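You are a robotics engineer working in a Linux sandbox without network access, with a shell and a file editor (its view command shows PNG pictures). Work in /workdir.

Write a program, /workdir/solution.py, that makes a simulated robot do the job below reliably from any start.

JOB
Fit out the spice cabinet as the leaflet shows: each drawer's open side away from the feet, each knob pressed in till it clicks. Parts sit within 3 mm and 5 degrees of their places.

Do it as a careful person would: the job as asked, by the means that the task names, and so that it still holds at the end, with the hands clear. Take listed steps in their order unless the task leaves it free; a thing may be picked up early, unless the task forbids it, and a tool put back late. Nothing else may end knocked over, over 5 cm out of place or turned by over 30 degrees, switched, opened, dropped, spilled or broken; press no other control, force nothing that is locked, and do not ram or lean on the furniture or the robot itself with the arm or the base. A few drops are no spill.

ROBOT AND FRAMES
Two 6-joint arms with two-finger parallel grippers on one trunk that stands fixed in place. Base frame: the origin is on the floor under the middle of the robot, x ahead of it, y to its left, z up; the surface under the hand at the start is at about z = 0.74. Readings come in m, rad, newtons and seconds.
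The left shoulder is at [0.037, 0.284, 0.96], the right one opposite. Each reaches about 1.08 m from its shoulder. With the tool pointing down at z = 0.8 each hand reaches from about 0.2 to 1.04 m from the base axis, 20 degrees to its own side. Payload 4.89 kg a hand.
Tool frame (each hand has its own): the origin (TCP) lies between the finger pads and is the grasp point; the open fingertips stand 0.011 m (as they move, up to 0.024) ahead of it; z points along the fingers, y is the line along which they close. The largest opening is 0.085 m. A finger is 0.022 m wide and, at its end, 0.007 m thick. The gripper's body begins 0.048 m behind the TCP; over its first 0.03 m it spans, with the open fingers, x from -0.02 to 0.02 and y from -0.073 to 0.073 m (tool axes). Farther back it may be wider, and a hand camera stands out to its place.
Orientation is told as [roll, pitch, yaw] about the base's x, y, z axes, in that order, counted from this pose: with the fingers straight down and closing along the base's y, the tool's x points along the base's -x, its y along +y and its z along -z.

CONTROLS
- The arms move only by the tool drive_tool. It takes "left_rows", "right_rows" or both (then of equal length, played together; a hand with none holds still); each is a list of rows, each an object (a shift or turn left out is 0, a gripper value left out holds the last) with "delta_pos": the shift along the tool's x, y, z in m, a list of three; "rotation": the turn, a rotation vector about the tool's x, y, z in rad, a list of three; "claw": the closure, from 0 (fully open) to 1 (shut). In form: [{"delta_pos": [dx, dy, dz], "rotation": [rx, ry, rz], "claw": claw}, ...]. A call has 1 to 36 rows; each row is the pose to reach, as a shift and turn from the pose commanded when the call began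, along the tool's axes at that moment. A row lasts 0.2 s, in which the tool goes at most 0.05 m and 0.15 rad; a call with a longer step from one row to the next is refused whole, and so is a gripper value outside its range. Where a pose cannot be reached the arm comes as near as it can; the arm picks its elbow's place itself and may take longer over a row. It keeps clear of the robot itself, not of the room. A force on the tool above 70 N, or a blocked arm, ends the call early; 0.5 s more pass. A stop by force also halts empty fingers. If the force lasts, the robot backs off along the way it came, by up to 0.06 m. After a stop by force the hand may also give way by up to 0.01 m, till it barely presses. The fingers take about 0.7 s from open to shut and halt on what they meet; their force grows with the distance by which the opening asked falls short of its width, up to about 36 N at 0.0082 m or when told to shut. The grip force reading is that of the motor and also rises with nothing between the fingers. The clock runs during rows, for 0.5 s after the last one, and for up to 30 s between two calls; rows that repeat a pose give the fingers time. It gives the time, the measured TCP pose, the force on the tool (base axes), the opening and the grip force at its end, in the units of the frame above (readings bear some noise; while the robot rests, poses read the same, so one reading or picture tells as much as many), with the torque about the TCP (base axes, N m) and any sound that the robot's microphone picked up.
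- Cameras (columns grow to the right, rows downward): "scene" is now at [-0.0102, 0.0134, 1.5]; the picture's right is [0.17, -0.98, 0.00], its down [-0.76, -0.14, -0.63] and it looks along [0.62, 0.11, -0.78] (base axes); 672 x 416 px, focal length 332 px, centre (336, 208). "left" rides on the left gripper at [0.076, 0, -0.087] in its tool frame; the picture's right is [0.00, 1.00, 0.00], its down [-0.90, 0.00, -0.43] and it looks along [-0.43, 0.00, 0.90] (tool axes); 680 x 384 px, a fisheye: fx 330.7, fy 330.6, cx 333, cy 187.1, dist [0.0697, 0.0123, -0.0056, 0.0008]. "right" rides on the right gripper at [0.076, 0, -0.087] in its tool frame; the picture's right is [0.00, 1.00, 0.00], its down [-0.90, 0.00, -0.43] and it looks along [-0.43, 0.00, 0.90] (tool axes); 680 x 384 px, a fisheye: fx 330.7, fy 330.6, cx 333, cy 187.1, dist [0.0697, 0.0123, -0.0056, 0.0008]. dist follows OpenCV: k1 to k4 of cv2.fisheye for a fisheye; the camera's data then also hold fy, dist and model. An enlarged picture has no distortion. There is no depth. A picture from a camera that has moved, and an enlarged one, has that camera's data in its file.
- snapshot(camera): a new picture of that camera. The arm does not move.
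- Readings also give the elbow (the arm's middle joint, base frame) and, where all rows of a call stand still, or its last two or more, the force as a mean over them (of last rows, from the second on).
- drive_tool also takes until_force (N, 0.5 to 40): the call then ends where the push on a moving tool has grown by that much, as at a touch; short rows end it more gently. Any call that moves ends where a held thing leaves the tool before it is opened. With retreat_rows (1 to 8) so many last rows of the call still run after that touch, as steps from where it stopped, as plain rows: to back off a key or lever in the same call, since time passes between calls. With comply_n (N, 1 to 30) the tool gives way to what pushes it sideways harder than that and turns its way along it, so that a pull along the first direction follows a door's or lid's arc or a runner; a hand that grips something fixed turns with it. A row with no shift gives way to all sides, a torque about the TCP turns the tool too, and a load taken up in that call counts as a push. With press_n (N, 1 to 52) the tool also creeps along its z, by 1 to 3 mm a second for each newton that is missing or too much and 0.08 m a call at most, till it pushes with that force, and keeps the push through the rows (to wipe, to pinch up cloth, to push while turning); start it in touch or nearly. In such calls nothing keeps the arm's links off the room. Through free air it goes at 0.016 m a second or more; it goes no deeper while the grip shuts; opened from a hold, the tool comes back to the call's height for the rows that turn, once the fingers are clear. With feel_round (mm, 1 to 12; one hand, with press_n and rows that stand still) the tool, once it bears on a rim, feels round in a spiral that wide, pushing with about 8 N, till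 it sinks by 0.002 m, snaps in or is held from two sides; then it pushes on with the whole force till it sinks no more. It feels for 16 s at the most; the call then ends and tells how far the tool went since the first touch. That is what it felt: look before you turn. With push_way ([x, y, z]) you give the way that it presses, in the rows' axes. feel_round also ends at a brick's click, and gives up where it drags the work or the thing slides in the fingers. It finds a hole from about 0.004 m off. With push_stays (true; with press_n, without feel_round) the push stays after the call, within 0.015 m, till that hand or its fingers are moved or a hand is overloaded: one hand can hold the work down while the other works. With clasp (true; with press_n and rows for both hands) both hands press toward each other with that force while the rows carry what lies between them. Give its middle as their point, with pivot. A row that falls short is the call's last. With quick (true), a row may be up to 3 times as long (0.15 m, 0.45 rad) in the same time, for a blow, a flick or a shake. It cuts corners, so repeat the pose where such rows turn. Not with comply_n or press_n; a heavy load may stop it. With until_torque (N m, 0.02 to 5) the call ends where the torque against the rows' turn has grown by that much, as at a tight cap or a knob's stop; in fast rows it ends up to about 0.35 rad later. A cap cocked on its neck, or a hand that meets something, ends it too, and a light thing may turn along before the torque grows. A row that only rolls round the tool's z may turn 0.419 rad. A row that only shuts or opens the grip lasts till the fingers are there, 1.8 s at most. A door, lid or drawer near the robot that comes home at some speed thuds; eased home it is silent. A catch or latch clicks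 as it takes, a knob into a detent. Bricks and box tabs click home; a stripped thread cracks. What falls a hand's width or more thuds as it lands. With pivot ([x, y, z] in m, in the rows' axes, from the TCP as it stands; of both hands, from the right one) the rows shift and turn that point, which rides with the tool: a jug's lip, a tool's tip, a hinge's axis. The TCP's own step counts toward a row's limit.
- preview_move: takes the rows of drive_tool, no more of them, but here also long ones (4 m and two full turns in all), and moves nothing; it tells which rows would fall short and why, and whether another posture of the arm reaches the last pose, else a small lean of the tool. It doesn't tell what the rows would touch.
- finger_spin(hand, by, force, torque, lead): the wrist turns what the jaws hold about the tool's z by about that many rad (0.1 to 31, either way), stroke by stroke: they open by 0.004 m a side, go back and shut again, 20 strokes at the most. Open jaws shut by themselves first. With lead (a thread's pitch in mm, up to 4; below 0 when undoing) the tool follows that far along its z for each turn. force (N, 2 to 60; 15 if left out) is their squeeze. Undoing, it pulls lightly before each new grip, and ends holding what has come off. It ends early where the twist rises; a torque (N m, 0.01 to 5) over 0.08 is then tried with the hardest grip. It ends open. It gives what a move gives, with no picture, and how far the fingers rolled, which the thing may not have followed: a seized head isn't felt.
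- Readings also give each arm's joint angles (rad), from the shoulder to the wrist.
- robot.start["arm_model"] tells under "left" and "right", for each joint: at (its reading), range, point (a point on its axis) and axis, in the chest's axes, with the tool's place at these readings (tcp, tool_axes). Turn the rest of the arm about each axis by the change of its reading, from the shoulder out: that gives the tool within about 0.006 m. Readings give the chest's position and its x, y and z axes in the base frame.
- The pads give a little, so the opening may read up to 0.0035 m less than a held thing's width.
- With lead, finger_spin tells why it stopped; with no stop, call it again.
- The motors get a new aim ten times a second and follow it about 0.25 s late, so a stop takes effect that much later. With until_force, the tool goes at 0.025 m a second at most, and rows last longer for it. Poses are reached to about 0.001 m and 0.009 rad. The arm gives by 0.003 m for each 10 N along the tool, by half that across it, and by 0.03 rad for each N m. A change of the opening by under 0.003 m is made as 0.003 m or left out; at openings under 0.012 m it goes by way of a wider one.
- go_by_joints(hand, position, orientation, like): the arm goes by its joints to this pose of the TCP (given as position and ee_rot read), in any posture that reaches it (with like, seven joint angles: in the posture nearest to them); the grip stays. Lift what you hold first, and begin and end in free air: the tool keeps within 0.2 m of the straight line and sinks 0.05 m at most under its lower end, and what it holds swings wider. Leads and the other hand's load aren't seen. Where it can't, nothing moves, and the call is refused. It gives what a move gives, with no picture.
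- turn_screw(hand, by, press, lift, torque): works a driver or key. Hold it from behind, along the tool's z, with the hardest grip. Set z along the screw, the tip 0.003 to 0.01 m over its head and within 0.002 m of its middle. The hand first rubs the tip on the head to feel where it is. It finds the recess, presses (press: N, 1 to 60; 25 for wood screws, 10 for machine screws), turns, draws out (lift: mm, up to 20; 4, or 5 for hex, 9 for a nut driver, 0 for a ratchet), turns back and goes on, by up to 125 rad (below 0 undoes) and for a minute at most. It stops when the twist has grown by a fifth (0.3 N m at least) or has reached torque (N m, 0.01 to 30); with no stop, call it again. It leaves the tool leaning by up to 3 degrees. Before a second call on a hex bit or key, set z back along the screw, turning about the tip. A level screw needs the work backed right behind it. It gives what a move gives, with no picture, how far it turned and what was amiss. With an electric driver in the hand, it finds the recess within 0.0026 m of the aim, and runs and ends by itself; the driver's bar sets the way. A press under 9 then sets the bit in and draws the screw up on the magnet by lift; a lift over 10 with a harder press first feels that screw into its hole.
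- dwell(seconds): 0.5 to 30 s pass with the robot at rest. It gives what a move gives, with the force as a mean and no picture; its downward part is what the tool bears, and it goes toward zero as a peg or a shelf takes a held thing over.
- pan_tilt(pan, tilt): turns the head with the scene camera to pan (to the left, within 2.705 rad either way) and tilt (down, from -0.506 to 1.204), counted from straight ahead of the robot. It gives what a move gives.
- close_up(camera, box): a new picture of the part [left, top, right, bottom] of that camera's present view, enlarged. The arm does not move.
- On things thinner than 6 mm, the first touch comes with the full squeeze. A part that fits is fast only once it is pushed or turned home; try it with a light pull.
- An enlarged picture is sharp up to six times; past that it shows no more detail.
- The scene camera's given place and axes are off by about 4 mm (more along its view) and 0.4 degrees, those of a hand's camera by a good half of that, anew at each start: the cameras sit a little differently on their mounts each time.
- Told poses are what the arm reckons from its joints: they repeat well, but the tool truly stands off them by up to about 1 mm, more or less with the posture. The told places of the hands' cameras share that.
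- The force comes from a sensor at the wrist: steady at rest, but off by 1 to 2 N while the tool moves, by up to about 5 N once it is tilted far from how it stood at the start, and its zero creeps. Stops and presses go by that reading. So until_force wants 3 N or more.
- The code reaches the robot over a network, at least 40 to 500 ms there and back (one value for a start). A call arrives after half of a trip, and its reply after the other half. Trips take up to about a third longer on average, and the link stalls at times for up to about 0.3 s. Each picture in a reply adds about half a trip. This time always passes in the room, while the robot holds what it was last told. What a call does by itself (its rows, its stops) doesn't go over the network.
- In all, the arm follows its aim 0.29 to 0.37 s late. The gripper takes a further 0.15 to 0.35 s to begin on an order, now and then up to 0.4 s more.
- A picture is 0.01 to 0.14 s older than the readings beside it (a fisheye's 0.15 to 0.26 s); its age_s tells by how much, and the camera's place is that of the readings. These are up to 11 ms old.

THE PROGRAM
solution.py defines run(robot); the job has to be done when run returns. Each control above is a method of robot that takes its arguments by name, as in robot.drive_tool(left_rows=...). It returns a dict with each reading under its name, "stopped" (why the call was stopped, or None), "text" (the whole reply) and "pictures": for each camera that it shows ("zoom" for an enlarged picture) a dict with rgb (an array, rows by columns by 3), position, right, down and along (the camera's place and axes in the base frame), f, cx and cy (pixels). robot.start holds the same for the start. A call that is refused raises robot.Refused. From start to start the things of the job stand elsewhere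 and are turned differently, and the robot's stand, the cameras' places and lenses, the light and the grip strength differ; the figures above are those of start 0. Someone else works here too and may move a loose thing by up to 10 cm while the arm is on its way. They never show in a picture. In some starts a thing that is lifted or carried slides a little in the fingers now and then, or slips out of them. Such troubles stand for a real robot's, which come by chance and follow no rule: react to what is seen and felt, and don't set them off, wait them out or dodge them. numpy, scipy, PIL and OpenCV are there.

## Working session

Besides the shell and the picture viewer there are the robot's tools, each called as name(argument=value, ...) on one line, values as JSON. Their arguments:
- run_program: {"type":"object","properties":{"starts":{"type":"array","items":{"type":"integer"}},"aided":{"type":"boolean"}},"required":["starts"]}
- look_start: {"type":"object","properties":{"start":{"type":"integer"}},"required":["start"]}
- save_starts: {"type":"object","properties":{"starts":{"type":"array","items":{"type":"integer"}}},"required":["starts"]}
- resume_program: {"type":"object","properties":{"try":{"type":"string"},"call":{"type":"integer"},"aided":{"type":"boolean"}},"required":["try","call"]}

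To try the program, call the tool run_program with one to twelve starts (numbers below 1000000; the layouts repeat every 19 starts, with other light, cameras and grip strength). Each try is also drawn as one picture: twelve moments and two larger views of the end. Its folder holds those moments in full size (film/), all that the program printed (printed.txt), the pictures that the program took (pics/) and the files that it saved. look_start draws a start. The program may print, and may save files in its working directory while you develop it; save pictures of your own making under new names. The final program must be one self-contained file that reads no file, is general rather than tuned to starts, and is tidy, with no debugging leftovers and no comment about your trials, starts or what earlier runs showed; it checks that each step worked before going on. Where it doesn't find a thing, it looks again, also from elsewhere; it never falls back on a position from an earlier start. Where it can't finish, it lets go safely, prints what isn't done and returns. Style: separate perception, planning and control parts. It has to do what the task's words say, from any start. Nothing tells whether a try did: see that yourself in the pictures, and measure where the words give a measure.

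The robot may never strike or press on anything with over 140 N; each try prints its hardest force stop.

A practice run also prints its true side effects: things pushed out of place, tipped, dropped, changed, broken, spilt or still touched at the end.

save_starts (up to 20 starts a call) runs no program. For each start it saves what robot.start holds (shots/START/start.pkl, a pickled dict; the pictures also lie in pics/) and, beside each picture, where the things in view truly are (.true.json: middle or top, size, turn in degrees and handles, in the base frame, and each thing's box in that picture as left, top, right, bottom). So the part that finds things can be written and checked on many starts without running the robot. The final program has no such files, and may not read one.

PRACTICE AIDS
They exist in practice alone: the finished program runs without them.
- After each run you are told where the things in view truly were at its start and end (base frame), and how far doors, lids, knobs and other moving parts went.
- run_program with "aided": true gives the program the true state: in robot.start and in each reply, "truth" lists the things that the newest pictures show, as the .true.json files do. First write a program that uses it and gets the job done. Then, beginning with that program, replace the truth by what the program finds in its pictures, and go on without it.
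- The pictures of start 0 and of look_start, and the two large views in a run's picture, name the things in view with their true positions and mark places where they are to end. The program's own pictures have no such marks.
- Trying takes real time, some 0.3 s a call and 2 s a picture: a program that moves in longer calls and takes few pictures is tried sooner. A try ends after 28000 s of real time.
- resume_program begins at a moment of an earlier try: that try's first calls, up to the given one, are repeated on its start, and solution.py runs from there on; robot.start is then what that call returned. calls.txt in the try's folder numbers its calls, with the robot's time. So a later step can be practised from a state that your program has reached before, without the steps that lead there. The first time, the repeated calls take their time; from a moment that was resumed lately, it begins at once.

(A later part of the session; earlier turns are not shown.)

```bash
cd /workdir && cat src/c_perception.py
```

```text
# ======================================================================================
# Perception
# ======================================================================================

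RANDOM = np.random.default_rng(0)


class Thing:
    """A shape at a pose; boxes, if given, stand in for the shape as an obstacle."""

    def __init__(self, shape, frame, boxes=None):
        self.shape, self.frame = shape, frame
        self.boxes = shape.boxes if boxes is None else boxes
        self.belief, self.mishaps = 1.0, 0

    @property
    def middle(self):
        return apply(self.frame, self.shape.middle)

    def distance(self, points):
        return box_distance(apply(inverse(self.frame), points), self.boxes)

    def grown(self, length):
        return Thing(self.shape, self.frame, self.boxes + [[-length], [length]])

    def blocks(self, eye, points):
        back = inverse(self.frame)
        return sight_blocked(apply(back, eye), apply(back, points), self.boxes)


def chroma(rgb):
    """Logarithms of red over green and of green over blue."""
    return -np.diff(np.log(rgb.astype(np.float32) + 4), axis=-1)


class Mount:
    """What has been learnt of one camera: how it sits in its mount, and how the grey mat looks in it."""

    def __init__(self):
        self.error = np.zeros(6)
        self.grey = np.array([-0.02, 0.1])
        self.level = 80.0


class View:
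    """An undistorted picture, with the tool's pose and opening if a hand carries the camera."""

    def __init__(self, picture, mount, tool=None, gap=None):
        self.rgb, self.mount, self.tool, self.gap = picture["rgb"], mount, tool, gap
        axes = np.stack([picture[name] for name in ("right", "down", "along")], axis=1)
        self.told = pose(picture["position"], Rotation.from_matrix(axes).as_matrix())
        self.focal = picture["f"]
        self.centre = np.array([picture["cx"], picture["cy"]]) - 0.5
        self.size = np.array(self.rgb.shape[1::-1])
        self.mount_axes = np.kron(np.eye(2), (self.told if tool is None else tool)[:3, :3])
        self.correction, self.screens = np.eye(4), []
        smooth = cv2.GaussianBlur(self.rgb.astype(np.float32), (0, 0), 0.9)
        red, green, blue = cv2.split(np.log(smooth + 14))
        self.contrast = cv2.merge([green, 2 * (red - green), 1.4 * (green - blue)])
        self._labels = None

    @property
    def camera(self):
        return self.correction @ nudged(self.told, self.mount_axes @ self.mount.error)

    @property
    def eye(self):
        return self.camera[:3, 3]

    def project(self, points):
        camera = self.camera
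        local = (points - camera[:3, 3]) @ camera[:3, :3]
        depth = np.maximum(local[..., 2], 1e-6)
        return self.centre + self.focal * local[..., :2] / depth[..., None], depth

    def rays(self, pixels):
        flat = (np.asarray(pixels, float) - self.centre) / self.focal
        return unit(np.concatenate([flat, np.ones(flat.shape[:-1] + (1,))], -1)) @ self.camera[:3, :3].T

    def on_level(self, pixels, height):
        """Where the rays of some pixels meet a level plane."""
        rays, eye = self.rays(pixels), self.eye
        return eye + rays * (height - eye[2]) / np.minimum(rays[..., 2:], -1e-3)

    def inside(self, pixels, margin=0):
        return ((pixels >= margin) & (pixels <= self.size - 1 - margin)).all(-1)

    def hidden(self, points, things=()):
        """Whether the hand's own fingers or one of the things is in front of each point."""
        eye = self.eye
        blocked = np.zeros(points.shape[:-1], bool)
        if self.tool is not None:
            back = inverse(self.correction @ self.tool)
            fingers = finger_boxes(self.gap) + np.array([[-1], [1]]) * [0.7 * MM, 0.3 * MM, 0.7 * MM]
            blocked |= sight_blocked(apply(back, eye), apply(back, points), fingers)
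        short = points + unit(eye - points) * 1.5 * MM
        for thing in [*things, *self.screens]:
            blocked |= thing.blocks(eye, short)
        return blocked

    def behind(self, things, distance):
        """Small mask of where the fingers or one of the things come within a distance of the camera."""
        coarse = np.stack(np.meshgrid(*(np.arange(2, size, 5) for size in self.size)), -1)
        return self.hidden(self.eye + distance * self.rays(coarse), things).astype(np.uint8)

    @property
    def labels(self):
        """The colour class of each pixel."""
        if self._labels is None:
            smooth = cv2.GaussianBlur(self.rgb.astype(np.float32), (0, 0), 1.3)
            redness, yellowness = np.moveaxis(chroma(smooth) - self.mount.grey, -1, 0)
            labels = np.full(redness.shape, OTHER, np.uint8)
            labels[(np.abs(redness - 0.03) < 0.15) & (np.abs(yellowness) < 0.19)] = GREY
            labels[(redness > 0.12) & (yellowness > 0.19)] = WOOD
            labels[(redness > 0.21 + 0.38 * yellowness) & (yellowness > 0.03)] = RED
            labels[(redness < -0.2) & (yellowness < -0.06)] = BLUE
            labels[(smooth.max(-1) < 26) & (labels != BLUE)] = DARK
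            labels[(redness > 0.025) & self._stands_out(smooth[..., 0], labels == GREY)] = WHITE
            self._labels = labels
        return self._labels

    def _stands_out(self, brightness, neutral):
        """Neutral pixels that are well brighter than the neutral ones within some centimetres."""
        distance = (self.eye[2] - TABLE_HEIGHT) / max(0.5, -self.camera[2, 2])
        window = (int(0.07 * self.focal / distance) | 1,) * 2
        weights = np.where(neutral, 1, 0.15).astype(np.float32)
        values = np.where(neutral, np.maximum(brightness, 0.6 * self.mount.level), 0.8 * self.mount.level)
        return neutral & (brightness * cv2.blur(weights, window) > 1.25 * cv2.blur(values * weights, window))


# ---- Fitting a shape's edges ----------------------------------------------------------

class EdgeProbe:
    """The contrast across each edge point that a view should show of a shape at a pose."""

    def __init__(self, view, shape, frame, reach, things=()):
        eye = view.eye
        points, directions, self.blur = shape.outline(apply(inverse(frame), eye))
        points, directions = apply(frame, points), directions @ frame[:3, :3].T
        pixels, depth = view.project(points)
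        slant = np.linalg.norm(np.cross(directions, unit(points - eye)), axis=1)
        keep = view.inside(pixels, 5) & (slant > 0.25) & ~view.hidden(points, things)
        self.points, directions, pixels, self.blur = points[keep], directions[keep], pixels[keep], self.blur[keep]
        self.across = unit(np.cross(directions, self.points - eye))
        self.pixel = np.median(depth[keep]) / view.focal if keep.any() else MM
        reach = max(reach, 2.5 * self.pixel)
        count = int(min(np.ceil(reach / (0.5 * self.pixel)), 60))
        self.offsets = np.linspace(-reach, reach, 2 * count + 1)
        self.strength = np.zeros((len(self.points), len(self.offsets)))
        if keep.any():
            self._measure(view, pixels, directions, 0.5 * max(2 * self.pixel, reach / count))

    def _measure(self, view, pixels, directions, half_step):
        along = unit(view.project(self.points + 0.1 * MM * directions)[0] - pixels)
        sideways = (view.project(self.points + 0.1 * MM * self.across)[0] - pixels) / (0.1 * MM)

        def sample(offsets):
            line = pixels[:, None] + sideways[:, None] * offsets[None, :, None]
            return sum(cv2.remap(view.contrast, (line + along[:, None] * run).astype(np.float32), None,
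                                 cv2.INTER_LINEAR, borderMode=cv2.BORDER_REPLICATE)
                       for run in (-3, -1.5, 0, 1.5, 3)) / 5

        self.strength = np.linalg.norm(sample(self.offsets + half_step) - sample(self.offsets - half_step), axis=2)

    def jacobian(self, about):
        """How far each point moves across its edge for a shift and a turn about a point."""
        return np.c_[self.across, np.cross(self.points - about, self.across)]

    def peaks(self):
        """Offset to the picture's edge at each point, and whether there is one."""
        strength, rows = self.strength, np.arange(len(self.points))
        is_peak = (strength[:, 1:-1] >= strength[:, :-2]) & (strength[:, 1:-1] > strength[:, 2:])
        nearness = np.exp(-0.7 * (self.offsets[1:-1] / self.offsets[-1]) ** 2)
        merit = strength[:, 1:-1] * nearness * is_peak
        best = merit.argmax(1) + 1
        before, peak, after = (strength[rows, best + step] for step in (-1, 0, 1))
        fraction = np.clip(0.5 * (before - after) / np.minimum(before - 2 * peak + after, -1e-9), -1, 1)
        return (self.offsets[best] + fraction * (self.offsets[1] - self.offsets[0]),
                merit[rows, best - 1] > 0.045)

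    def agreement(self):
        """Whether the picture has an edge right at each point."""
        offsets, found = self.peaks()
        return found & (np.abs(offsets) < 0.25 * MM + 0.8 * self.pixel + self.blur)


def robust_step(jacobian, offsets, scatter, spread, away, cutoff):
    """Least-squares step that ignores stray edges and stays near a prior that lies `away` back."""
    step = np.zeros(jacobian.shape[1])
    prior = np.diag(1 / np.square(spread))
    for _ in range(6):
        weights = 1 / (1 + ((offsets - jacobian @ step) / cutoff) ** 2) / (3 * scatter) ** 2
        weighted = jacobian.T * weights
        step = np.linalg.solve(weighted @ jacobian + prior, weighted @ offsets - prior @ away)
    return step


def snap(shape, frame, views, spread, basis, things):
    """Search all round a pose for the one whose edges lie on the strongest contrast."""
    reach = min(2.5 * (max(spread[:3]) + 0.5 * shape.radius * max(spread[3:])), 30 * MM)
    about = apply(frame, shape.middle)
    probes = [EdgeProbe(view, shape, frame, reach, things) for view in views]
    steps = np.zeros((1, 6))
    for scale in (1, 0.45, 0.2, 0.1):
        trials = steps[RANDOM.integers(len(steps), size=1500)] + RANDOM.normal(size=(1500, 6)) * spread * scale
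        steps = np.r_[steps, trials]
        scores = np.zeros(len(steps))
        for probe in probes:
            if len(probe.points):
                pitch = probe.offsets[1] - probe.offsets[0]
                width = 2 * int(0.12 * reach * scale / pitch) + 1
                merit = cv2.dilate(np.tanh(probe.strength / 0.2).astype(np.float32), np.ones((1, width)))
                merit = cv2.blur(merit, (width, 1))
                index = np.round((steps @ (probe.jacobian(about) @ basis).T - probe.offsets[0]) / pitch).astype(int)
                scores += merit[np.arange(len(merit)), index.clip(0, merit.shape[1] - 1)].sum(1)
        steps = steps[np.argsort(-scores)[:25]]
    return nudged(frame, basis @ steps[0], about)


def spreads(position, angle):
    """Expected errors of a pose along and about three axes, from millimetres and degrees."""
    return np.maximum(np.r_[np.broadcast_to(position, 3) * MM, np.broadcast_to(angle, 3) * DEG], 1e-7)


def fit(shape, frame, views, spread, things=(), axes=np.eye(3)):
    """Pose near the given one, within a spread along some axes, at which the shape's edges meet those seen."""
    start, about, basis = frame, apply(frame, shape.middle), np.kron(np.eye(2), axes)
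    frame = snap(shape, frame, views, spread, basis, things)
    for reach in np.array([2.0, 1.4, 1.0, 0.7, 0.7]) * MM:
        centre = apply(frame, shape.middle)
        rows = []
        for view in views:
            probe = EdgeProbe(view, shape, frame, reach, things)
            offsets, found = probe.peaks()
            scatter = 0.04 * MM + 0.25 * probe.pixel + 0.5 * probe.blur
            rows.append(np.c_[probe.jacobian(centre), offsets, scatter][found])
        rows = np.concatenate(rows)
        away = np.r_[centre - about, rotation_vector(frame @ inverse(start))]
        step = robust_step(rows[:, :6] @ basis, rows[:, 6], rows[:, 7], spread, away @ basis, reach / 4 + rows[:, 7])
        frame = nudged(frame, basis @ step, centre)
    return frame


def support(shape, frame, views, things=()):
    """Share of the shape's visible edges that the views show at this pose."""
    agreed = np.concatenate([EdgeProbe(view, shape, frame, 1.2 * MM, things).agreement() for view in views])
    return agreed.sum() / max(len(agreed), 30)


def calibrate(views, carcass, carcass_spread, mount_spread):
    """Fit a camera's mount and the carcass's pose to views from several sides; return that pose."""
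    mount, start = views[0].mount, carcass
    rough = [fit(CARCASS, carcass, [view], spreads(5, (0.3, 0.3, 0.7))) for view in views]
    spread = np.r_[carcass_spread, mount_spread]
    for round_, reach in enumerate(np.array([1.0, 2.0, 1.4, 1.0, 0.8, 0.8]) * MM):
        rows = []
        for view, own in zip(views, rough):
            seen_at = own if round_ == 0 else carcass
            probe = EdgeProbe(view, CARCASS, seen_at, reach)
            offsets, found = probe.peaks()
            offsets += ((probe.points - apply(carcass @ inverse(seen_at), probe.points)) * probe.across).sum(1)
            by_camera = -probe.jacobian(view.eye) @ view.mount_axes
            scatter = 0.1 * MM + 0.25 * probe.pixel + 0.5 * probe.blur
            rows.append(np.c_[probe.jacobian(carcass[:3, 3]), by_camera, offsets, scatter][found])
        rows = np.concatenate(rows)
        away = np.r_[carcass[:3, 3] - start[:3, 3], rotation_vector(carcass @ inverse(start)), mount.error]
        cutoff = 2 * MM if round_ == 0 else reach / 3 + rows[:, 13]
        step = robust_step(rows[:, :12], rows[:, 12], rows[:, 13], spread, away, cutoff)
        carcass = nudged(carcass, step[:6])
        mount.error = mount.error + step[6:]
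    return carcass


def learn_grey(view, carcass):
    """Take the camera's colour cast from the mat round the carcass."""
    angles = np.linspace(0, 2 * np.pi, 200)
    around = np.concatenate([np.c_[np.cos(angles), np.sin(angles), 0 * angles] * radius for radius in (0.15, 0.18)])
    pixels = view.project(apply(carcass, around - CARCASS_DEPTH * UP))[0]
    column, row = pixels[view.inside(pixels)].astype(int).T
    colours = cv2.blur(view.rgb, (5, 5))[row, column]
    tints = chroma(colours)
    neutral = (np.abs(tints - view.mount.grey).max(1) < 0.2) & (colours.min(1) > 35)
    if neutral.sum() > 15:
        view.mount.grey = np.median(tints[neutral], axis=0)
        view.mount.level = float(np.median(colours[neutral, 0]))


# ---- Finding a shape by its colours ---------------------------------------------------

def colour_merits(view, shape, near, things):
    """Half-size maps of how well each pixel speaks for each colour class of a shape near a point."""
    labels = view.labels[::2, ::2]
    in_front = view.behind(things, max(0.02, np.linalg.norm(near - view.eye) - min(shape.radius, 0.03)))
    merits = np.zeros((DARK,) + labels.shape, np.float32)
    for colour in set(shape.colours):
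        alike = [thing for thing in things if thing.shape.colour == colour or thing.shape is LEAFLET]
        explained = cv2.resize(view.behind(alike, 2.0), labels.shape[::-1]) > 0
        reward = 0.3 if colour == WOOD != shape.colour else np.where(explained, 0.3, 1.0)
        merit = np.where(labels == colour, reward, -1.0)
        merit[(labels == DARK) | (cv2.resize(in_front, labels.shape[::-1]) > 0)] = 0
        if colour == WHITE:
            merit[(labels == GREY) & (merit < 0)] = -0.5
        merits[colour] = cv2.GaussianBlur(merit.astype(np.float32), (0, 0), 1.0)
    return merits


def colour_scores(shape, frames, views, merits):
    """How well the shape's surface, at each of many poses, covers pixels of its colours."""
    scores = np.zeros(len(frames))
    points = apply(frames, shape.points)
    for view, merit in zip(views, merits):
        eyes = np.einsum("nji,nj->ni", frames[:, :3, :3], view.eye - frames[:, :3, 3])[:, None]
        facing = np.maximum((unit(eyes - shape.points) * shape.normals).sum(-1), 0)
        if len(set(shape.colours)) > 1:
            facing *= ~sight_blocked(eyes, shape.points + 0.5 * MM * shape.normals, shape.cores)
        pixels, depth = view.project(points)
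        column, row = np.moveaxis(np.clip(pixels, 0, view.size - 2).astype(int) // 2, -1, 0)
        nearness = (np.linalg.norm(view.eye - points.mean((0, 1))) / depth.clip(0.05)) ** 2
        scores += (merit[shape.colours, row, column] * view.inside(pixels) * facing * nearness) @ shape.areas
    return scores / len(views)


def rested(shape, frames, low, high):
    """The poses moved up or down, as little as may be, till the shape's foot is between two heights."""
    foot = apply(frames, shape.corners)[..., 2].min(1)
    frames = frames.copy()
    frames[:, 2, 3] += np.clip(foot, low, high) - foot
    return frames


def guesses(shape, view, pixel, heights, count, attitude=None):
    """Random poses at which the main block covers a pixel, turned any way or about the vertical only."""
    frames = np.tile(np.eye(4), (count, 1, 1))
    if attitude is None:
        frames[:, :3, :3] = Rotation.from_quat(RANDOM.normal(size=(count, 4))).as_matrix()
    else:
        spins = Rotation.from_rotvec(np.outer(RANDOM.uniform(-np.pi, np.pi, count), UP))
        frames[:, :3, :3] = spins.as_matrix() @ attitude[:3, :3]
    foot = RANDOM.uniform(*heights, count)
    frames = rested(shape, frames, foot, foot)
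    low, high = shape.boxes[0]
    anchors = apply(frames, ((low + high) / 2 + RANDOM.uniform(-0.25, 0.25, (count, 3)) * (high - low))[:, None])[:, 0]
    frames[:, :3, 3] += view.on_level(pixel, anchors[:, 2:]) - anchors
    return frames


def same_pose(shape, first, second, tolerance):
    """Whether two poses put the shape's main block in the same room, however it is turned over."""
    corners = box_corners(shape.boxes[0]) if shape is not KNOB else np.outer([-8 * MM, 22 * MM], UP)
    corners = np.r_[corners, [shape.middle]]
    gaps = np.linalg.norm(apply(first, corners)[:, None] - apply(second, corners), axis=-1)
    return gaps.min(1).max() < tolerance


def colour_search(shape, frames, views, things, heights, spread, keep=3):
    """Improve the best of many poses by ever smaller random steps; return the best distinct ones."""
    near = apply(frames, shape.boxes[:1].mean(1)).mean((0, 1))
    merits = [colour_merits(view, shape, near, things) for view in views]

    def scored(trials):
        trials = rested(shape, trials, *heights)
        scores = np.concatenate([colour_scores(shape, part, views, merits)
                                 for part in np.array_split(trials, 1 + len(trials) // 500)])
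        return trials, scores

    frames, scores = scored(frames)
    for lines, tries, scale in ((100, 8, 1), (50, 10, 0.7), (25, 14, 0.5), (25, 10, 0.35), (12, 20, 0.2), (12, 20, 0.12)):
        order = np.argsort(-scores)[:lines]
        frames, scores = frames[order], scores[order]
        steps = RANDOM.normal(size=(len(frames) * tries, 6)) * spread * scale
        trials = np.repeat(frames, tries, axis=0)
        anchors = apply(trials, shape.boxes[:1].mean(1))[:, 0]
        turns = Rotation.from_rotvec(steps[:, 3:]).as_matrix()
        trials[:, :3, 3] = anchors + steps[:, :3] + np.einsum("nij,nj->ni", turns, trials[:, :3, 3] - anchors)
        trials[:, :3, :3] = turns @ trials[:, :3, :3]
        trials, trial_scores = scored(trials)
        best = trial_scores.reshape(-1, tries).argmax(1) + np.arange(len(frames)) * tries
        better = trial_scores[best] > scores
        frames[better], scores[better] = trials[best[better]], trial_scores[best[better]]
    distinct = []
    for index in np.argsort(-scores):
        if len(distinct) < keep and not any(
                same_pose(shape, frames[index], frames[other], 0.12 * shape.radius + 2 * MM) for other in distinct):
            distinct.append(index)
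    return [(frames[index], scores[index]) for index in distinct]
```

```bash
cd /workdir && cat src/d_scene.py src/e_kinematics.py
```

```text
# ---- Finding the fixed things ---------------------------------------------------------

MAT_LEVEL = TABLE_HEIGHT + MAT_THICKNESS


def blobs(mask, least_area):
    """Pixel lists of a mask's connected parts, the largest first."""
    count, index, stats, _ = cv2.connectedComponentsWithStats(mask.astype(np.uint8))
    order = [part for part in 1 + np.argsort(-stats[1:count, cv2.CC_STAT_AREA])
             if stats[part, cv2.CC_STAT_AREA] >= least_area]
    return [np.argwhere(index == part)[:, ::-1] for part in order]


def find_carcass(view):
    """The carcass's pose, from the large red patches of a picture of the table, or None."""
    found = []
    for pixels in blobs(view.labels == RED, 1000)[:3]:
        near = view.on_level(pixels.mean(0), MAT_LEVEL + CARCASS_DEPTH / 2)
        frames = guesses(CARCASS, view, pixels.mean(0), (MAT_LEVEL, MAT_LEVEL), 300, np.eye(4))
        rough = colour_search(CARCASS, frames, [view], [], (MAT_LEVEL, MAT_LEVEL), spreads((12, 12, 0), (0, 0, 10)))[0][0]
        merits = [colour_merits(view, CARCASS, near, [])]
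        for spin in CARCASS.spins:
            frame = fit(CARCASS, rough @ spin, [view], spreads((8, 8, 1), (0.3, 0.3, 3)))
            found.append((support(CARCASS, frame, [view]), colour_scores(CARCASS, frame[None], [view], merits)[0], frame))
        agreed, _, frame = max(found, key=lambda entry: entry[0] * entry[1])
        if agreed > 0.55:
            return frame
    return None


def find_slab(shape, view, frames):
    """The best of many poses for a board that is wood on a plain ground, or plain on wood; or None."""
    wood = cv2.blur((view.labels == WOOD).astype(np.float32), (5, 5)) * (1 if shape.colour == WOOD else -1)
    edges = shape.edges[::max(1, len(shape.edges) // 50)]
    reach = min(10 * MM, 0.3 * np.ptp(shape.corners[:, 0])) * unit((edges[:, 6:9] + edges[:, 9:12]) * [1, 1, 0])

    def scores(trials):
        total = 0
        for side in (-1, 1):
            pixels = view.project(apply(trials, edges[:, :3] + side * reach))[0]
            column, row = np.moveaxis(np.clip(pixels, 0, view.size - 1).astype(int), -1, 0)
            total = total - side * wood[row, column].mean(1)
        return total

    for scale in (1, 0.6, 0.3, 0.15):
        frames = frames[np.argsort(-scores(frames))[:60]]
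        steps = RANDOM.normal(size=(1200, 6)) * spreads((12, 20, 0), (0, 0, 3)) * scale
        frames = np.r_[frames, [nudged(frame, step) for frame, step in zip(itertools.cycle(frames), steps)]]
    merit = scores(frames)
    return frames[merit.argmax()] if merit.max() > 0.2 else None


def find_fixtures(carcass, wide, views):
    """The mat under the carcass, the leaflet behind it and the knobs' rack, as far as they are found."""
    found = []
    for shape, stand, low, high, tolerance in (
            (MAT, shift(z=MAT_THICKNESS), (-0.1, -0.25, -0.2), (0.1, 0.25, 0.2), spreads((3, 3, 0), (0, 0, 0.5))),
            (LEAFLET, LEAFLET_ON_STAND, (0.12, -0.4, -0.5), (0.5, 0.4, 0.5), spreads((5, 5, 1), (0.3, 0.5, 1.5))),
            (RACK, shift(z=MAT_THICKNESS + 10 * MM), (-0.2, -0.4, -0.2), (0.2, 0.4, 0.2),
             spreads((3, 5, 0), (0, 0, 1)))):
        x, y, angle = RANDOM.uniform(low, high, (15000, 3)).T
        frames = np.tile(np.eye(4), (len(x), 1, 1))
        frames[:, :3, :3] = Rotation.from_rotvec(np.outer(angle, UP)).as_matrix()
        frames[:, :3, 3] = np.c_[x, y, np.full(len(x), -CARCASS_DEPTH - MAT_THICKNESS)]
        frame = find_slab(shape, wide, carcass.frame @ frames @ stand)
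        if frame is not None:
            found.append(Thing(shape, fit(shape, frame, [wide] + views, tolerance, [carcass])))
    return found


# ---- Finding the parts ----------------------------------------------------------------

def share_seen(thing, view, things):
    """How much of a thing's near side is in a picture and not hidden."""
    points, normals = apply(thing.frame, thing.shape.points), thing.shape.normals @ thing.frame[:3, :3].T
    weights = np.maximum((unit(view.eye - points) * normals).sum(1), 0) * thing.shape.areas
    return weights @ (view.inside(view.project(points)[0]) & ~view.hidden(points, things)) / weights.sum()


def colour_share(thing, views, things):
    """How much of what should show of a thing's main block has its colour."""
    shape, agreed, total = thing.shape, 0.0, 1e-9
    main = shape.colours == shape.colour
    points, normals = apply(thing.frame, shape.points[main]), shape.normals[main] @ thing.frame[:3, :3].T
    for view in views:
        pixels = view.project(points)[0]
        seen = view.inside(pixels) & ~view.hidden(points, things)
        if shape in DRAWERS:
            seen &= ~sight_blocked(apply(inverse(thing.frame), view.eye), shape.points[main], shape.boxes[1:] * 0.99)
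        labels = view.labels[tuple(pixels[seen].round().astype(int).T[::-1])]
        weights = (np.maximum((unit(view.eye - points) * normals).sum(1), 0) * shape.areas[main])[seen]
        agreed += weights @ (labels == shape.colour)
        total += weights @ (labels != DARK)
    return agreed / total


def hollowness(thing, views, things):
    """How much darker than their rims the two long sides of a drawer look inside: open side first."""
    half = thing.shape.boxes[1][1, 1]
    depths = np.linspace(-64, -20, 8) * MM
    rim = [(y, z) for y in (-half + 2 * MM, half - 2 * MM) for z in depths]
    inner = [(y, z) for y in (-half + 7 * MM, half - 7 * MM) for z in depths]
    results = []
    for side in (1, -1):
        rim_points, inner_points = (apply(thing.frame, [(side * 22.4 * MM, y, z) for y, z in part])
                                    for part in (rim, inner))
        drops = []
        for view in views:
            eye = apply(inverse(thing.frame), view.eye)
            (rim_pixels, depth), (inner_pixels, _) = view.project(rim_points), view.project(inner_points)
            seen = (view.inside(rim_pixels) & view.inside(inner_pixels) & ~view.hidden(rim_points, things)
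                    & ~view.hidden(inner_points, things) & (depth / view.focal < 1.1 * MM)
                    & (side * unit(eye - thing.shape.middle - [side * 22.4 * MM, 0, 0])[0] > 0.25))
            bright, dark = (view.contrast[(*pixels[seen].round().astype(int).T[::-1], 0)]
                            for pixels in (rim_pixels, inner_pixels))
            drops += list(bright - dark)
        results.append(np.mean(drops) if len(drops) >= 6 else None)
    return results


def edge_votes(thing, views, things):
    """Number of a thing's edge points that the views show, less the number that they lack."""
    return sum((2 * EdgeProbe(view, thing.shape, thing.frame, 1.2 * MM, things).agreement() - 1).sum() for view in views)


def settled(thing, views, things, spread):
    """The thing fitted to the views' edges; a knob's frame is spun to keep its y axis level."""
    frame = fit(thing.shape, thing.frame, views, spread, things)
    if thing.shape is KNOB:
        frame = frame @ turn(z=np.arctan2(-frame[2, 1], -frame[2, 0]))
    return Thing(thing.shape, frame)


def best_match(thing, views, things):
    """The thing as the kind of shelf, and turned the way, that its grooves bear out."""
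    if thing.shape not in SHELVES:
        return thing
    return max((Thing(shape, thing.frame @ spin) for shape in SHELVES for spin in shape.spins),
               key=lambda match: edge_votes(match, views, things))


def plausibility(thing, views, things):
    """From 0 to 1: how well colours and edges bear a thing out; a knob's shaded side may look grey."""
    colours = min(1.0, colour_share(thing, views, things) / (0.65 if thing.shape is KNOB else 1))
    return colours * np.sqrt(support(thing.shape, thing.frame, views, things))


def overlap(thing, others):
    """How deep a thing reaches into the others."""
    points = apply(thing.frame, np.r_[thing.shape.points, [thing.shape.middle]])
    return -min([0.0] + [other.distance(points).min() for other in others])


def in_hand(part, views, tool, things):
    """A part that is pinched at about a pose, fitted to the views; it may have slid between the pads."""
    fits = [Thing(part.shape, fit(part.shape, part.frame, views, spread, things, tool[:3, :3]))
            for spread in (spreads((0.7, 0.3, 0.7), (0.3, 1, 0.3)), spreads((6, 0.5, 6), (2, 10, 2)))]
    for thing in fits:
        thing.belief = support(part.shape, thing.frame, views, things)
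    return fits[1] if fits[1].belief > fits[0].belief + 0.05 else fits[0]


def align(view, anchor, things):
    """Correct a view so that a known thing appears where it is; return that correction."""
    seen_at = fit(anchor.shape, anchor.frame, [view], spreads((0.8, 0.8, 0.2), (0.02, 0.02, 0.25)), things)
    correction = anchor.frame @ inverse(seen_at)
    view.correction = correction @ view.correction
    return correction


class Scene:
    """Where the carcass, the things round it, the loose parts and the fitted parts are."""

    def __init__(self, carcass):
        self.carcass = Thing(CARCASS, carcass)
        self.fixtures, self.loose, self.fitted = [], [], []

    def things(self, but=None):
        return [thing for thing in [self.carcass] + self.fixtures + self.fitted + self.loose if thing is not but]

    def screens(self, but=None):
        """The things that may hide a part."""
        return [thing for thing in self.things(but) if thing.shape is not MAT]

    def add_holders(self):
        """Note the blocks that stay behind when a standing board is taken."""
        for thing in self.loose:
            if thing.shape in HOLDERS and abs(thing.frame[2, 2]) > 0.98:
                foot = np.r_[thing.frame[:2, 3], self.carcass.frame[2, 3] - CARCASS_DEPTH + 35 * MM]
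                self.fixtures.append(Thing(HOLDERS[thing.shape], pose(foot) @ turn(z=heading(thing.frame))))

    def ground(self, point, radius):
        """Lowest and highest level on which something near a point could rest."""
        around = point + np.array([(x, y, 0) for x in (-1, 0, 1) for y in (-1, 0, 1)]) * radius
        levels = np.full(len(around), TABLE_HEIGHT)
        for thing in [self.carcass] + self.fixtures + self.fitted:
            for corners in thing.boxes if thing.shape is not LEAFLET else ():
                local = apply(inverse(thing.frame), around)[:, :2]
                under = ((local >= corners[0, :2]) & (local <= corners[1, :2])).all(1)
                levels[under] = np.maximum(levels[under], apply(thing.frame, corners[1])[2])
        return levels.min(), levels.max()

    def unexplained(self, view, colour):
        """Patches of a colour that no known thing accounts for: a pixel, its width, and whether it is all in view."""
        known = [thing.grown(3 * MM) for thing in self.things() if thing.shape.colour == colour]
        known += [Thing(LEAFLET, thing.frame, thing.boxes + [[0.04 * (colour == BLUE), 0, 0], [0, 0, 0]])
                  for thing in self.fixtures if thing.shape is LEAFLET]
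        mask = (view.labels == colour) & ~cv2.resize(view.behind(known, 2.0), tuple(view.size)).astype(bool)
        depth = cv2.distanceTransform(np.pad(mask, 1).astype(np.uint8), cv2.DIST_L2, 3)[1:-1, 1:-1]
        seeds = []
        for pixels in blobs(mask, 30):
            widths = depth[pixels[:, 1], pixels[:, 0]]
            core = pixels[widths > 0.8 * widths.max()]
            seed = core[np.argmin(np.linalg.norm(core - core.mean(0), axis=1))]
            point = view.on_level(seed, MAT_LEVEL + 0.02)
            size = np.linalg.norm(point - view.eye) / view.focal
            slim, least = (4.5, 130) if colour == WHITE else (3, 300)
            if (widths.max() * size > slim * MM and len(pixels) * size ** 2 > least * MM ** 2
                    and (colour != WHITE or widths.max() * size < 16 * MM)
                    and 0.2 < point[0] < 1.05 and abs(point[1]) < 0.75):
                seeds.append((seed, widths.max(), view.inside(pixels, 12).all()))
        return seeds

    def identify(self, view, pixel, shapes, views):
        """The part, of one of the shapes, that best accounts for a pixel; or None."""
        near = view.on_level(pixel, MAT_LEVEL + 0.02)
        things = self.screens()
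        solid = [thing for thing in things if thing.shape is LEAFLET or thing not in self.fixtures]
        best, best_merit = None, 0
        for usual in (True, False):
            for shape in shapes:
                heights = self.ground(near, min(shape.radius, 0.03))
                frames = guesses(shape, view, pixel, heights, 400 if usual else 2000, RESTS[shape][0] if usual else None)
                seeing = [other for other in views if other is view
                          or other.inside(other.project(apply(frames, shape.boxes[:1].mean(1)).mean((0, 1)))[0], 10)]
                size = 0.25 * min(shape.radius, 0.03) / MM
                spread = spreads(size, (0, 0, 15) if usual else 15)
                for frame, score in colour_search(shape, frames, seeing, things, heights, spread, 2 if usual else 3):
                    if score > best_merit:
                        thing = settled(Thing(shape, frame), seeing, things, spreads(1.5, 3 if shape is KNOB else 1.5))
                        thing = best_match(thing, seeing, things)
                        thing.belief = plausibility(thing, seeing, things)
                        merit = score * thing.belief ** 4
                        if thing.belief > 0.7 and merit > best_merit and overlap(thing, solid) < 4 * MM:
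                            best, best_merit = thing, merit
            if best is not None and best.belief > 0.9:
                break
        return best

    def lacks(self, colour):
        """Whether a part of a colour has not been found for sure."""
        found = sum(thing.shape.colour == colour and thing.belief > 0.8 for thing in self.loose + self.fitted)
        return found < sum(count for shape, count in KIT.items() if shape.colour == colour)

    def update(self, views, near=None):
        """Check the loose parts that the views show, and add those that are lacking or lie near a point."""
        for thing in list(self.loose):
            others = self.screens(thing)
            central = near is not None and np.linalg.norm(thing.middle - near) < 0.01
            seeing = [view for view in views if share_seen(thing, view, others) > (0.3 if central else 0.9)]
            doubtful = 0.88 if central or thing.belief < 0.85 else 0.5
            if seeing and plausibility(thing, seeing, others) < doubtful:
                moved = settled(thing, seeing, others, spreads(3, 3))
                thing.frame, thing.belief = moved.frame, plausibility(moved, seeing, others)
                if thing.belief < max(doubtful, 0.7):
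                    self.loose.remove(thing)
        for colour in (BLUE, RED, WHITE):
            shapes = [shape for shape in KIT if shape.colour == colour and shape is not UPPER_SHELF]
            seeds = [(whole, width, view, pixel) for view in views for pixel, width, whole in self.unexplained(view, colour)]
            for whole, _, view, pixel in sorted(seeds, key=lambda seed: seed[:2], reverse=True):
                close = near is not None and np.linalg.norm(view.on_level(pixel, near[2]) - near) < 0.09
                alike = [thing.grown(2 * MM) for thing in self.loose if thing.shape.colour == colour]
                if (close or self.lacks(colour) and (whole or near is None)) and not view.hidden(
                        view.eye + 2 * view.rays([pixel]), alike)[0]:
                    thing = self.identify(view, pixel, shapes, views)
                    self.loose += [] if thing is None else [thing]

    def refine(self, thing, views):
        """Fit a loose part closely, and turn a drawer's frame to its open side; return whether that is known."""
        others = self.screens(thing)
        better = best_match(settled(thing, views, others, spreads(2, 3)), views, others)
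        thing.shape, thing.frame = better.shape, better.frame
        thing.belief = plausibility(thing, views, others)
        if thing.shape not in DRAWERS:
            return True
        ahead, behind = hollowness(thing, views, others)
        lead = (0.2 if ahead is None else ahead) - (0.2 if behind is None else behind)
        if lead < 0:
            thing.frame = thing.frame @ turn(z=np.pi)
        return abs(lead) > (0.25 if None not in (ahead, behind) else 0.15)


# ======================================================================================
# Planning
# ======================================================================================

class Linkage:
    """Inverse kinematics of one arm, with the elbow up; the right arm mirrors the left."""

    ROOT = np.array([0.06, 0.42, 0.0])
    UPPER_ARM, FOREARM, SIDESTEP, WRIST, HAND = 0.425, 0.392, 0.134, 0.1, 0.242

    def __init__(self, hand, start):
        self.mirror = np.diag([1.0, 1.0 if hand == "left" else -1.0, 1.0, 1.0])
        self.chest = pose(start["chest position"], np.array(start["chest axes"]).T)
        self.limits = np.delete(np.array(start["arm_model"][hand]["range"]), 2, axis=0)

    def solve(self, tools):
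        """Joint angles for stacked tool poses, and the places of the elbow and the wrist's joints."""
        local = self.mirror @ inverse(self.chest) @ tools
        across, along = local[:, :3, 0], local[:, :3, 2]
        centre = local[:, :3, 3] - self.HAND * along - self.ROOT
        bearing = np.arctan2(centre[:, 1], centre[:, 0]) + np.arcsin(
            self.SIDESTEP / np.maximum(np.hypot(centre[:, 0], centre[:, 1]), self.SIDESTEP))
        ahead = np.c_[np.cos(bearing), np.sin(bearing), 0 * bearing]
        outward = np.cross(UP, ahead)
        link = unit(np.cross(along, outward))
        wrist = centre - self.WRIST * link
        far, high = (wrist * ahead).sum(1), wrist[:, 2]
        bend = np.arccos(np.clip((far ** 2 + high ** 2 - self.UPPER_ARM ** 2 - self.FOREARM ** 2)
                                 / (2 * self.UPPER_ARM * self.FOREARM), -1, 1))
        lean = np.arctan2(far, high) - np.arctan2(self.FOREARM * np.sin(bend),
                                                  self.UPPER_ARM + self.FOREARM * np.cos(bend))
        angles = np.c_[-bearing, lean, bend, lean + bend + np.arctan2(link[:, 2], (link * ahead).sum(1)),
                       np.arccos(np.clip(-(along * outward).sum(1), -1, 1)),
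                       np.arctan2((np.cross(link, across) * along).sum(1), -(link * across).sum(1))]
        elbow = self.UPPER_ARM * (ahead * np.sin(lean)[:, None] + UP * np.cos(lean)[:, None])
        joints = np.stack([elbow, wrist + self.SIDESTEP * outward, wrist, centre], axis=1)
        return angles, apply(self.chest @ self.mirror, joints + self.ROOT)

    def slack(self, angles):
        """How far each posture is from a joint's end, the stretched arm or the wrist's dead point."""
        ends = np.minimum(angles - self.limits[:, 0], self.limits[:, 1] - angles).min(1)
        return np.minimum.reduce([ends, angles[:, 2] - 0.3, np.pi / 2 - 0.35 - np.abs(angles[:, 4] - np.pi / 2)])

    def line(self, start, goal, stride=0.04, swing_stride=0.13):
        """Poses after `start` on a straight line to `goal`, with the wrist rolling within its range."""
        first, last = self.solve(np.array([start, goal]))[0][:, 5]
        lean = swing(start[:3, 2], goal[:3, 2]) if start[:3, 2] @ goal[:3, 2] < 1 - 1e-12 else np.zeros(3)
        count = max(1, int(np.ceil(difference(start, goal)[0] / stride)))
        while True:
            shares = np.arange(1, count + 1)[:, None] / count
            tools = np.tile(start, (count, 1, 1))
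            tools[:, :3, 3] += shares * (goal[:3, 3] - start[:3, 3])
            tools[:, :3, :3] = Rotation.from_rotvec(shares * lean).as_matrix() @ start[:3, :3]
            surplus = self.solve(tools)[0][:, 5:] - (first + shares * (last - first))
            tools[:, :3, :3] = tools[:, :3, :3] @ Rotation.from_rotvec(surplus * self.mirror[1, 1] * UP).as_matrix()
            axes = Rotation.from_matrix(np.r_[[start], tools][:, :3, :3])
            longest = (axes[1:] * axes[:-1].inv()).magnitude().max()
            if longest <= swing_stride or count > 200:
                return tools
            count = int(count * longest / swing_stride) + 1
```

```bash
cd /workdir && cat src/f_planning.py
```

```text
# ---- Keeping clear --------------------------------------------------------------------

FAR = 0.04
MARGIN = 1.5 * MM
STEEPEST = 62 * DEG


def room_left(centres, radii, things):
    """Least distance of each set of spheres from the things; the ground may come three times as near."""
    radii = np.broadcast_to(radii, centres.shape[:2])
    least = np.minimum(FAR, 3 * (centres[..., 2] - radii - TABLE_HEIGHT))
    for thing in things:
        corners = apply(thing.frame, box_corners(np.array([thing.boxes.min((0, 1)), thing.boxes.max((0, 1))])))
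        near = centres[..., 2] - radii < corners[:, 2].max() + FAR
        for axis in (1, 0):
            near &= np.abs(centres[..., axis] - corners[:, axis].mean()) - radii < np.ptp(corners[:, axis]) / 2 + FAR
        distance = (thing.distance(centres[near]) - radii[near]) * (3 if thing.shape is MAT else 1)
        least[near] = np.minimum(least[near], distance)
    return least.min(1)


def clearance(linkage, tools, gap, things, load=None):
    """How far the hand, the arm and a load (a thing in the tool's frame) keep from the things."""
    angles, joints = linkage.solve(tools)
    spheres = hand_spheres(gap)
    between = np.array([(0.4, 0.6, 0, 0), (0.2, 0.8, 0, 0), (0, 1, 0, 0), (0, 0.5, 0.5, 0), (0, 0, 1, 0), (0, 0, 0, 1)])
    points, radii = spheres[:, :3], spheres[:, 3] + 2 * MM * (1 - spheres[:, 4])
    if load is not None:
        surface = apply(load.frame, np.r_[load.shape.corners, load.shape.points[::3]])
        points, radii = np.r_[points, surface], np.r_[radii, np.zeros(len(surface))]
    least = room_left(np.concatenate([apply(tools, points), between @ joints], axis=1),
                      np.r_[radii, np.full(len(between), 0.072)], things)
    return np.where(linkage.slack(angles) > 0.04, least, -1.0)


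def awkwardness(linkage, tools):
    """A cost that grows as a posture nears the arm's limits."""
    return np.maximum(0, 0.35 - linkage.slack(linkage.solve(tools)[0])) * 4


def detours(start, goal):
    """Lists of stops from start to goal: the straight way first, then ever higher and wider ones."""
    def at(position, end):
        return pose(position, end[:3, :3])

    yield [start, goal]
    top = max(start[2, 3], goal[2, 3])
    for rise in (0, 0.025, 0.05, 0.08, 0.12, 0.17, 0.25):
        first, last = (shift(z=top + rise - end[2, 3]) @ end for end in (start, goal))
        yield [start, first, last, goal]
        middle = (first[:3, 3] + last[:3, 3]) / 2
        for turning_point in (last[:3, 3], first[:3, 3], middle - (0.07, 0, 0), middle - (0.15, 0, 0)):
            yield [start, first, at(turning_point, start), at(turning_point, goal), last, goal]
    for _ in range(60):
        first, last = (pose(RANDOM.uniform((-0.08, -0.05, 0), (0.03, 0.05, 0.15))) @ end @ shift(z=-RANDOM.uniform(0, 0.05))
                       for end in (start, goal))
        turning_point = (first[:3, 3] + last[:3, 3]) / 2 + RANDOM.uniform((-0.2, -0.2, 0), (0.1, 0.2, 0.15))
        yield [start, first, at(turning_point, start), at(turning_point, goal), last, goal]


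def plan_route(linkage, start, goal, gap, things, load=None):
    """Poses along the lowest clear way from start to goal, or None."""
    ends = clearance(linkage, np.array([start, goal]), gap, things, load)
    best, best_shortfall = None, 4 * MM
    for stops in detours(start, goal):
        legs = [(first, last) for first, last in zip(stops, stops[1:]) if max(difference(first, last)) > 1e-6]
        if not legs:
            return [goal]
        dense = np.concatenate([linkage.line(first, last, 0.01, 0.06) for first, last in legs])
        away = [np.linalg.norm(dense[:, :3, 3] - end[:3, 3], axis=1) for end in (start, goal)]
        wanted = np.minimum(0.016, np.minimum(ends[0] + 0.3 * away[0], max(ends[1], 0) + 0.3 * away[1]) - MM)
        shortfall = (wanted - clearance(linkage, dense, gap, things, load)).max()
        if shortfall < best_shortfall:
            best, best_shortfall = legs, shortfall
        if shortfall <= 0:
            break
    if best is None:
        return None
    stride = 0.045 if load is None else 0.03
    return [tool for first, last in best for tool in linkage.line(first, last, stride)]


def plan_look(linkage, start, target, distance, things, toward=UP, spin=None):
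    """Tool pose that aims the hand's camera at a point from about the given direction, or None."""
    tools, costs = [], []
    for lean, bearing in [(0, 0)] + list(itertools.product((0.25, 0.5), np.arange(0, 2 * np.pi, np.pi / 3))):
        for farther, angle in itertools.product((0, 0.05), np.arange(-np.pi, np.pi, np.pi / 12)):
            camera = (frame_along(target, toward) @ turn(lean * np.cos(bearing), lean * np.sin(bearing))
                      @ shift(z=distance + farther) @ turn(z=angle - np.pi / 2) @ POINTING_DOWN)
            tools.append(camera @ inverse(CAMERA_ON_TOOL))
            costs.append(8 * lean + 20 * farther + (0 if spin is None else 3 * abs(np.angle(np.exp(1j * (angle - spin))))))
    tools = np.array(tools)
    turning = Rotation.from_matrix(tools[:, :3, :3] @ start[:3, :3].T).magnitude()
    costs = costs + 0.4 * turning + awkwardness(linkage, tools) - 2 * -tools[:, 2, 2]
    usable = (clearance(linkage, tools, FULL_OPENING, things) > 0.02) & (-tools[:, 2, 2] > np.cos(STEEPEST))
    return tools[usable][np.argmin(costs[usable])] if usable.any() else None


def plan_press(linkage, start, point, things):
    """Upright tool pose that puts the shut fingertips on a point."""
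    tools = np.array([pose(point + fingertip(0) * UP) @ turn(z=spin * DEG) @ POINTING_DOWN for spin in range(0, 360, 45)])
    turning = Rotation.from_matrix(tools[:, :3, :3] @ start[:3, :3].T).magnitude()
    cramped = clearance(linkage, shift(z=5 * MM) @ tools, 0, things) < MARGIN
    return tools[np.argmin(turning + 3 * awkwardness(linkage, tools) + 100 * cramped)]


# ---- Grips and transfers --------------------------------------------------------------

RUN_UP = 35 * MM


class Grips:
    """Ways to pinch a part where it has one width: poses of the tool in the part's frame."""

    def __init__(self, shape, width, pinches, beyond, offsets=(0,)):
        """Each pinch is a point, a closing axis and a cost; the fingertips reach `beyond` that point."""
        self.width = width * MM
        self.opening = min(FULL_OPENING, self.width + (7 if shape is KNOB else 11) * MM)
        frames, costs = [], []
        for (point, axis, cost), side, angle, offset in itertools.product(pinches, (1, -1), range(0, 360, 15), offsets):
            frames.append(pose(np.array(point) * MM) @ turn(*swing(np.eye(3)[1], side * unit(axis)))
                          @ turn(y=angle * DEG) @ shift(offset * MM, 0, beyond * MM - fingertip(self.width)))
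            costs.append(cost + 0.05 * abs(offset))
        spheres = hand_spheres(self.width)
        if shape is KNOB:
            spheres = spheres[spheres[:, 4] == 0]
        room = box_distance(apply(np.array(frames), spheres[:, :3]), shape.boxes) - spheres[:, 3]
        fits = (room > np.where(spheres[:, 4], -0.5 * MM, 3 * MM)).all(1)
        self.frames, self.costs = np.array(frames)[fits], np.array(costs)[fits]


def grips_for(shape):
    x, y, z = np.eye(3)
    if shape is KNOB:
        axes = [(np.sin(spin), np.cos(spin), 0) for spin in np.arange(0, np.pi, np.pi / 12)]
        grips = [Grips(shape, 21, [((0, 0, KNOB.GRIP_HEIGHT / MM), axis, 0) for axis in axes], 5.5, (-4.5, 0, 4.5))]
        section = np.array([(0, side * radius, height) for radius, height in KNOB.PROFILE / MM for side in (-1, 1)])
        for slant in (25, 45, 65, 90):
            axis = np.cos(slant * DEG) * y + np.sin(slant * DEG) * z
            reach = section @ axis
            middle = (section[reach.argmin()] + section[reach.argmax()]) / 2 * (1, slant < 90, 1)
            grips.append(Grips(shape, np.ptp(reach), [(middle * mirror, axis * mirror, 3) for mirror in (1, (1, -1, 1))],
                               5.5, (-3, 0, 3)))
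        return grips
    if shape in SHELVES:
        return [Grips(shape, 10, [((0, along, high), x, abs(along) / 15) for along in (0, -25, 25, -75, 75)
                                  for high in (-17, 17)], 14),
                Grips(shape, 70, [((0, along, 0), z, 3) for along in (0, -50, 50)], 3)]
    if shape is PARTITION:
        return [Grips(shape, 6, [((0, 0, -20), y, 0), ((0, 0, 20), y, 0), ((-12, 0, 0), y, 2), ((12, 0, 0), y, 2)], 12),
                Grips(shape, 51.2, [((0, 0, high), x, 3) for high in (-26, 0, 26)], 3, (-7, 0, 7)),
                Grips(shape, 70, [((0, 0, 0), z, 4)], 3, (-7, 0, 7))]
    half = shape.boxes[1][1, 1] / MM
    ends = (0, 12 - half, half - 12)
    grips = [Grips(shape, 50.8, [((0, along, -4.5), x, 0.05 * abs(along)) for along in ends], 8.5),
             Grips(shape, 77, [((10, along, -38.5), z, 5) for along in ends], 10)]
    if shape is SMALL_DRAWER:
        grips += [Grips(shape, 2 * half + 3.6, [((ahead, 0, -4.5), y, 0.3 + 0.04 * abs(ahead)) for ahead in (0, -13, 13)], 8.5),
                  Grips(shape, 2 * half, [((0, 0, -38), y, 2)], 8)]
    return grips


GRIPS = {shape: grips_for(shape) for shape in KIT}

# Turns that leave a part looking the same, and the heights over its seat at which it may be let go.
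LIKENESSES = {shape: [np.eye(4)] for shape in DRAWERS}
LIKENESSES.update({shape: [np.eye(4), turn(x=np.pi)] for shape in SHELVES})
LIKENESSES[PARTITION] = [np.eye(4), turn(x=np.pi), turn(y=np.pi), turn(z=np.pi)]
LIKENESSES[KNOB] = [turn(z=spin * DEG) for spin in range(0, 360, 15)]
RELEASES = {shape: np.array((0, 1.5, 3) if shape is KNOB else (0, 8, 17, 23, 30)) * MM for shape in KIT}


class Transfer:
    """How to bring a part to a goal: the tool's pose in the part's frame, and the height of the release."""

    def __init__(self, cost, grips, grip, goal, release):
        self.cost, self.grip, self.goal, self.release = cost, grip, goal, release
        self.width, self.opening = grips.width, grips.opening


def posture_costs(linkage, tools):
    """Cost of working at each pose; infinite where the arm can't, or the hand would lie too flat."""
    lean = np.arccos(np.clip(-tools[:, 2, 2], -1, 1))
    usable = lean < STEEPEST
    costs = np.full(len(tools), np.inf)
    if usable.any():
        costs[usable] = (lean[usable] / 0.8) ** 2 + awkwardness(linkage, tools[usable])
    return costs


def crowding_costs(linkage, tools, grips, things):
    """Cost of the room round the hand as it comes in, grips and leaves at each pose."""
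    costs = np.full(len(tools), np.inf)
    room = np.full(len(tools), FAR)
    for back, gap in ((0, grips.opening), (0, grips.width), (0.5 * RUN_UP, grips.opening), (RUN_UP, grips.opening)):
        clear = room > MARGIN
        if clear.any():
            room[clear] = np.minimum(room[clear], clearance(linkage, tools[clear] @ shift(z=-back), gap, things))
    clear = room > MARGIN
    costs[clear] = 0.3 * np.maximum(0, 5 - room[clear] / MM)
    return costs


def plan_transfer(linkage, part, goals, releases, things, held=None):
    """The easiest way to take a part and set it at one of the goals, or None; `held` keeps a transfer's grip."""
    best = None
    for grips in GRIPS[part.shape] if held is None else [held]:
        frames, costs = (grips.frames, grips.costs) if held is None else (held.grip[None], np.zeros(1))
        if held is None:
            costs = costs + posture_costs(linkage, part.frame @ frames)
        tools = np.array(goals)[None] @ frames[:, None]
        setting = posture_costs(linkage, tools.reshape(-1, 4, 4)).reshape(tools.shape[:2])
        hopeful = np.flatnonzero(costs + setting.min(1) < (np.inf if best is None else best.cost))
        if held is None and len(hopeful):
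            costs[hopeful] += crowding_costs(linkage, part.frame @ frames[hopeful], grips, things)
        totals = (costs[:, None] + setting).ravel()
        order = np.argsort(totals)[:min(np.isfinite(totals).sum(), 600)]
        for batch in np.array_split(order, 1 + len(order) // 60):
            for release in releases:
                batch = batch[totals[batch] + 50 * release < (np.inf if best is None else best.cost)]
                if len(batch):
                    full = totals[batch] + 50 * release + crowding_costs(
                        linkage, shift(z=release) @ tools.reshape(-1, 4, 4)[batch], grips, things)
                    if full.min() < (np.inf if best is None else best.cost):
                        grip, goal = divmod(batch[full.argmin()], len(goals))
                        best = Transfer(full.min(), grips, frames[grip], goals[goal], release)
    return best


def plan_fitting(linkage, part, seat, things, held=None):
    """The easiest way to bring a part straight to its seat, or None."""
    goals = [seat @ likeness for likeness in LIKENESSES[part.shape]]
    return plan_transfer(linkage, part, goals, RELEASES[part.shape], things, held)


def free_spots(part, scene, count):
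    """Roomy points on the mat where a part can be put down, not far from where it is."""
    grid = np.array([(x, y, 0) for x in np.arange(-0.14, 0.141, 0.02) for y in np.arange(-0.38, 0.381, 0.02)])
    mats = [thing for thing in scene.fixtures if thing.shape is MAT]
    points = apply(mats[0].frame if mats else scene.carcass.frame @ shift(z=-CARCASS_DEPTH), grid)
    room = np.min([thing.distance(points + 0.02 * UP) for thing in scene.screens(part)]
                  + [(np.abs(MAT.corners[0, :2]) - np.abs(grid[:, :2])).min(1) + 0.02], axis=0)
    merits = np.minimum(room, part.shape.radius + 0.07) - 0.05 * np.linalg.norm(points - part.middle, axis=1)
    spots = []
    for index in np.argsort(-merits):
        if len(spots) < count and all(np.linalg.norm(points[index] - spot) > 0.07 for spot in spots):
            spots.append(points[index])
    return spots


def plan_staging(linkage, part, seat, scene, held=None):
    """A way to put a part down on the mat so that it can be fitted from there, or None."""
    shape, things = part.shape, scene.things(part)
    for spot, rest in itertools.product(free_spots(part, scene, 3), RESTS[shape]):
        goals = []
        for spin, likeness in itertools.product(range(0, 360, 45), LIKENESSES[shape][:1 if shape is KNOB else 4]):
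            frame = pose(spot) @ turn(z=spin * DEG) @ rest @ likeness @ pose(-shape.middle)
            frame = rested(shape, frame[None], spot[2], spot[2])[0]
            if room_left(apply(frame[None], shape.points) + 3 * MM * UP, 0, scene.screens(part))[0] > 8 * MM:
                goals.append(frame)
        while goals:
            transfer = plan_transfer(linkage, part, goals, np.array([0, 2 * MM]), things, held)
            if transfer is None:
                break
            if plan_fitting(linkage, Thing(shape, transfer.goal), seat, things) is not None:
                return transfer
            goals = [goal for goal in goals if not same_pose(shape, goal, transfer.goal, MM)]
    return None
```

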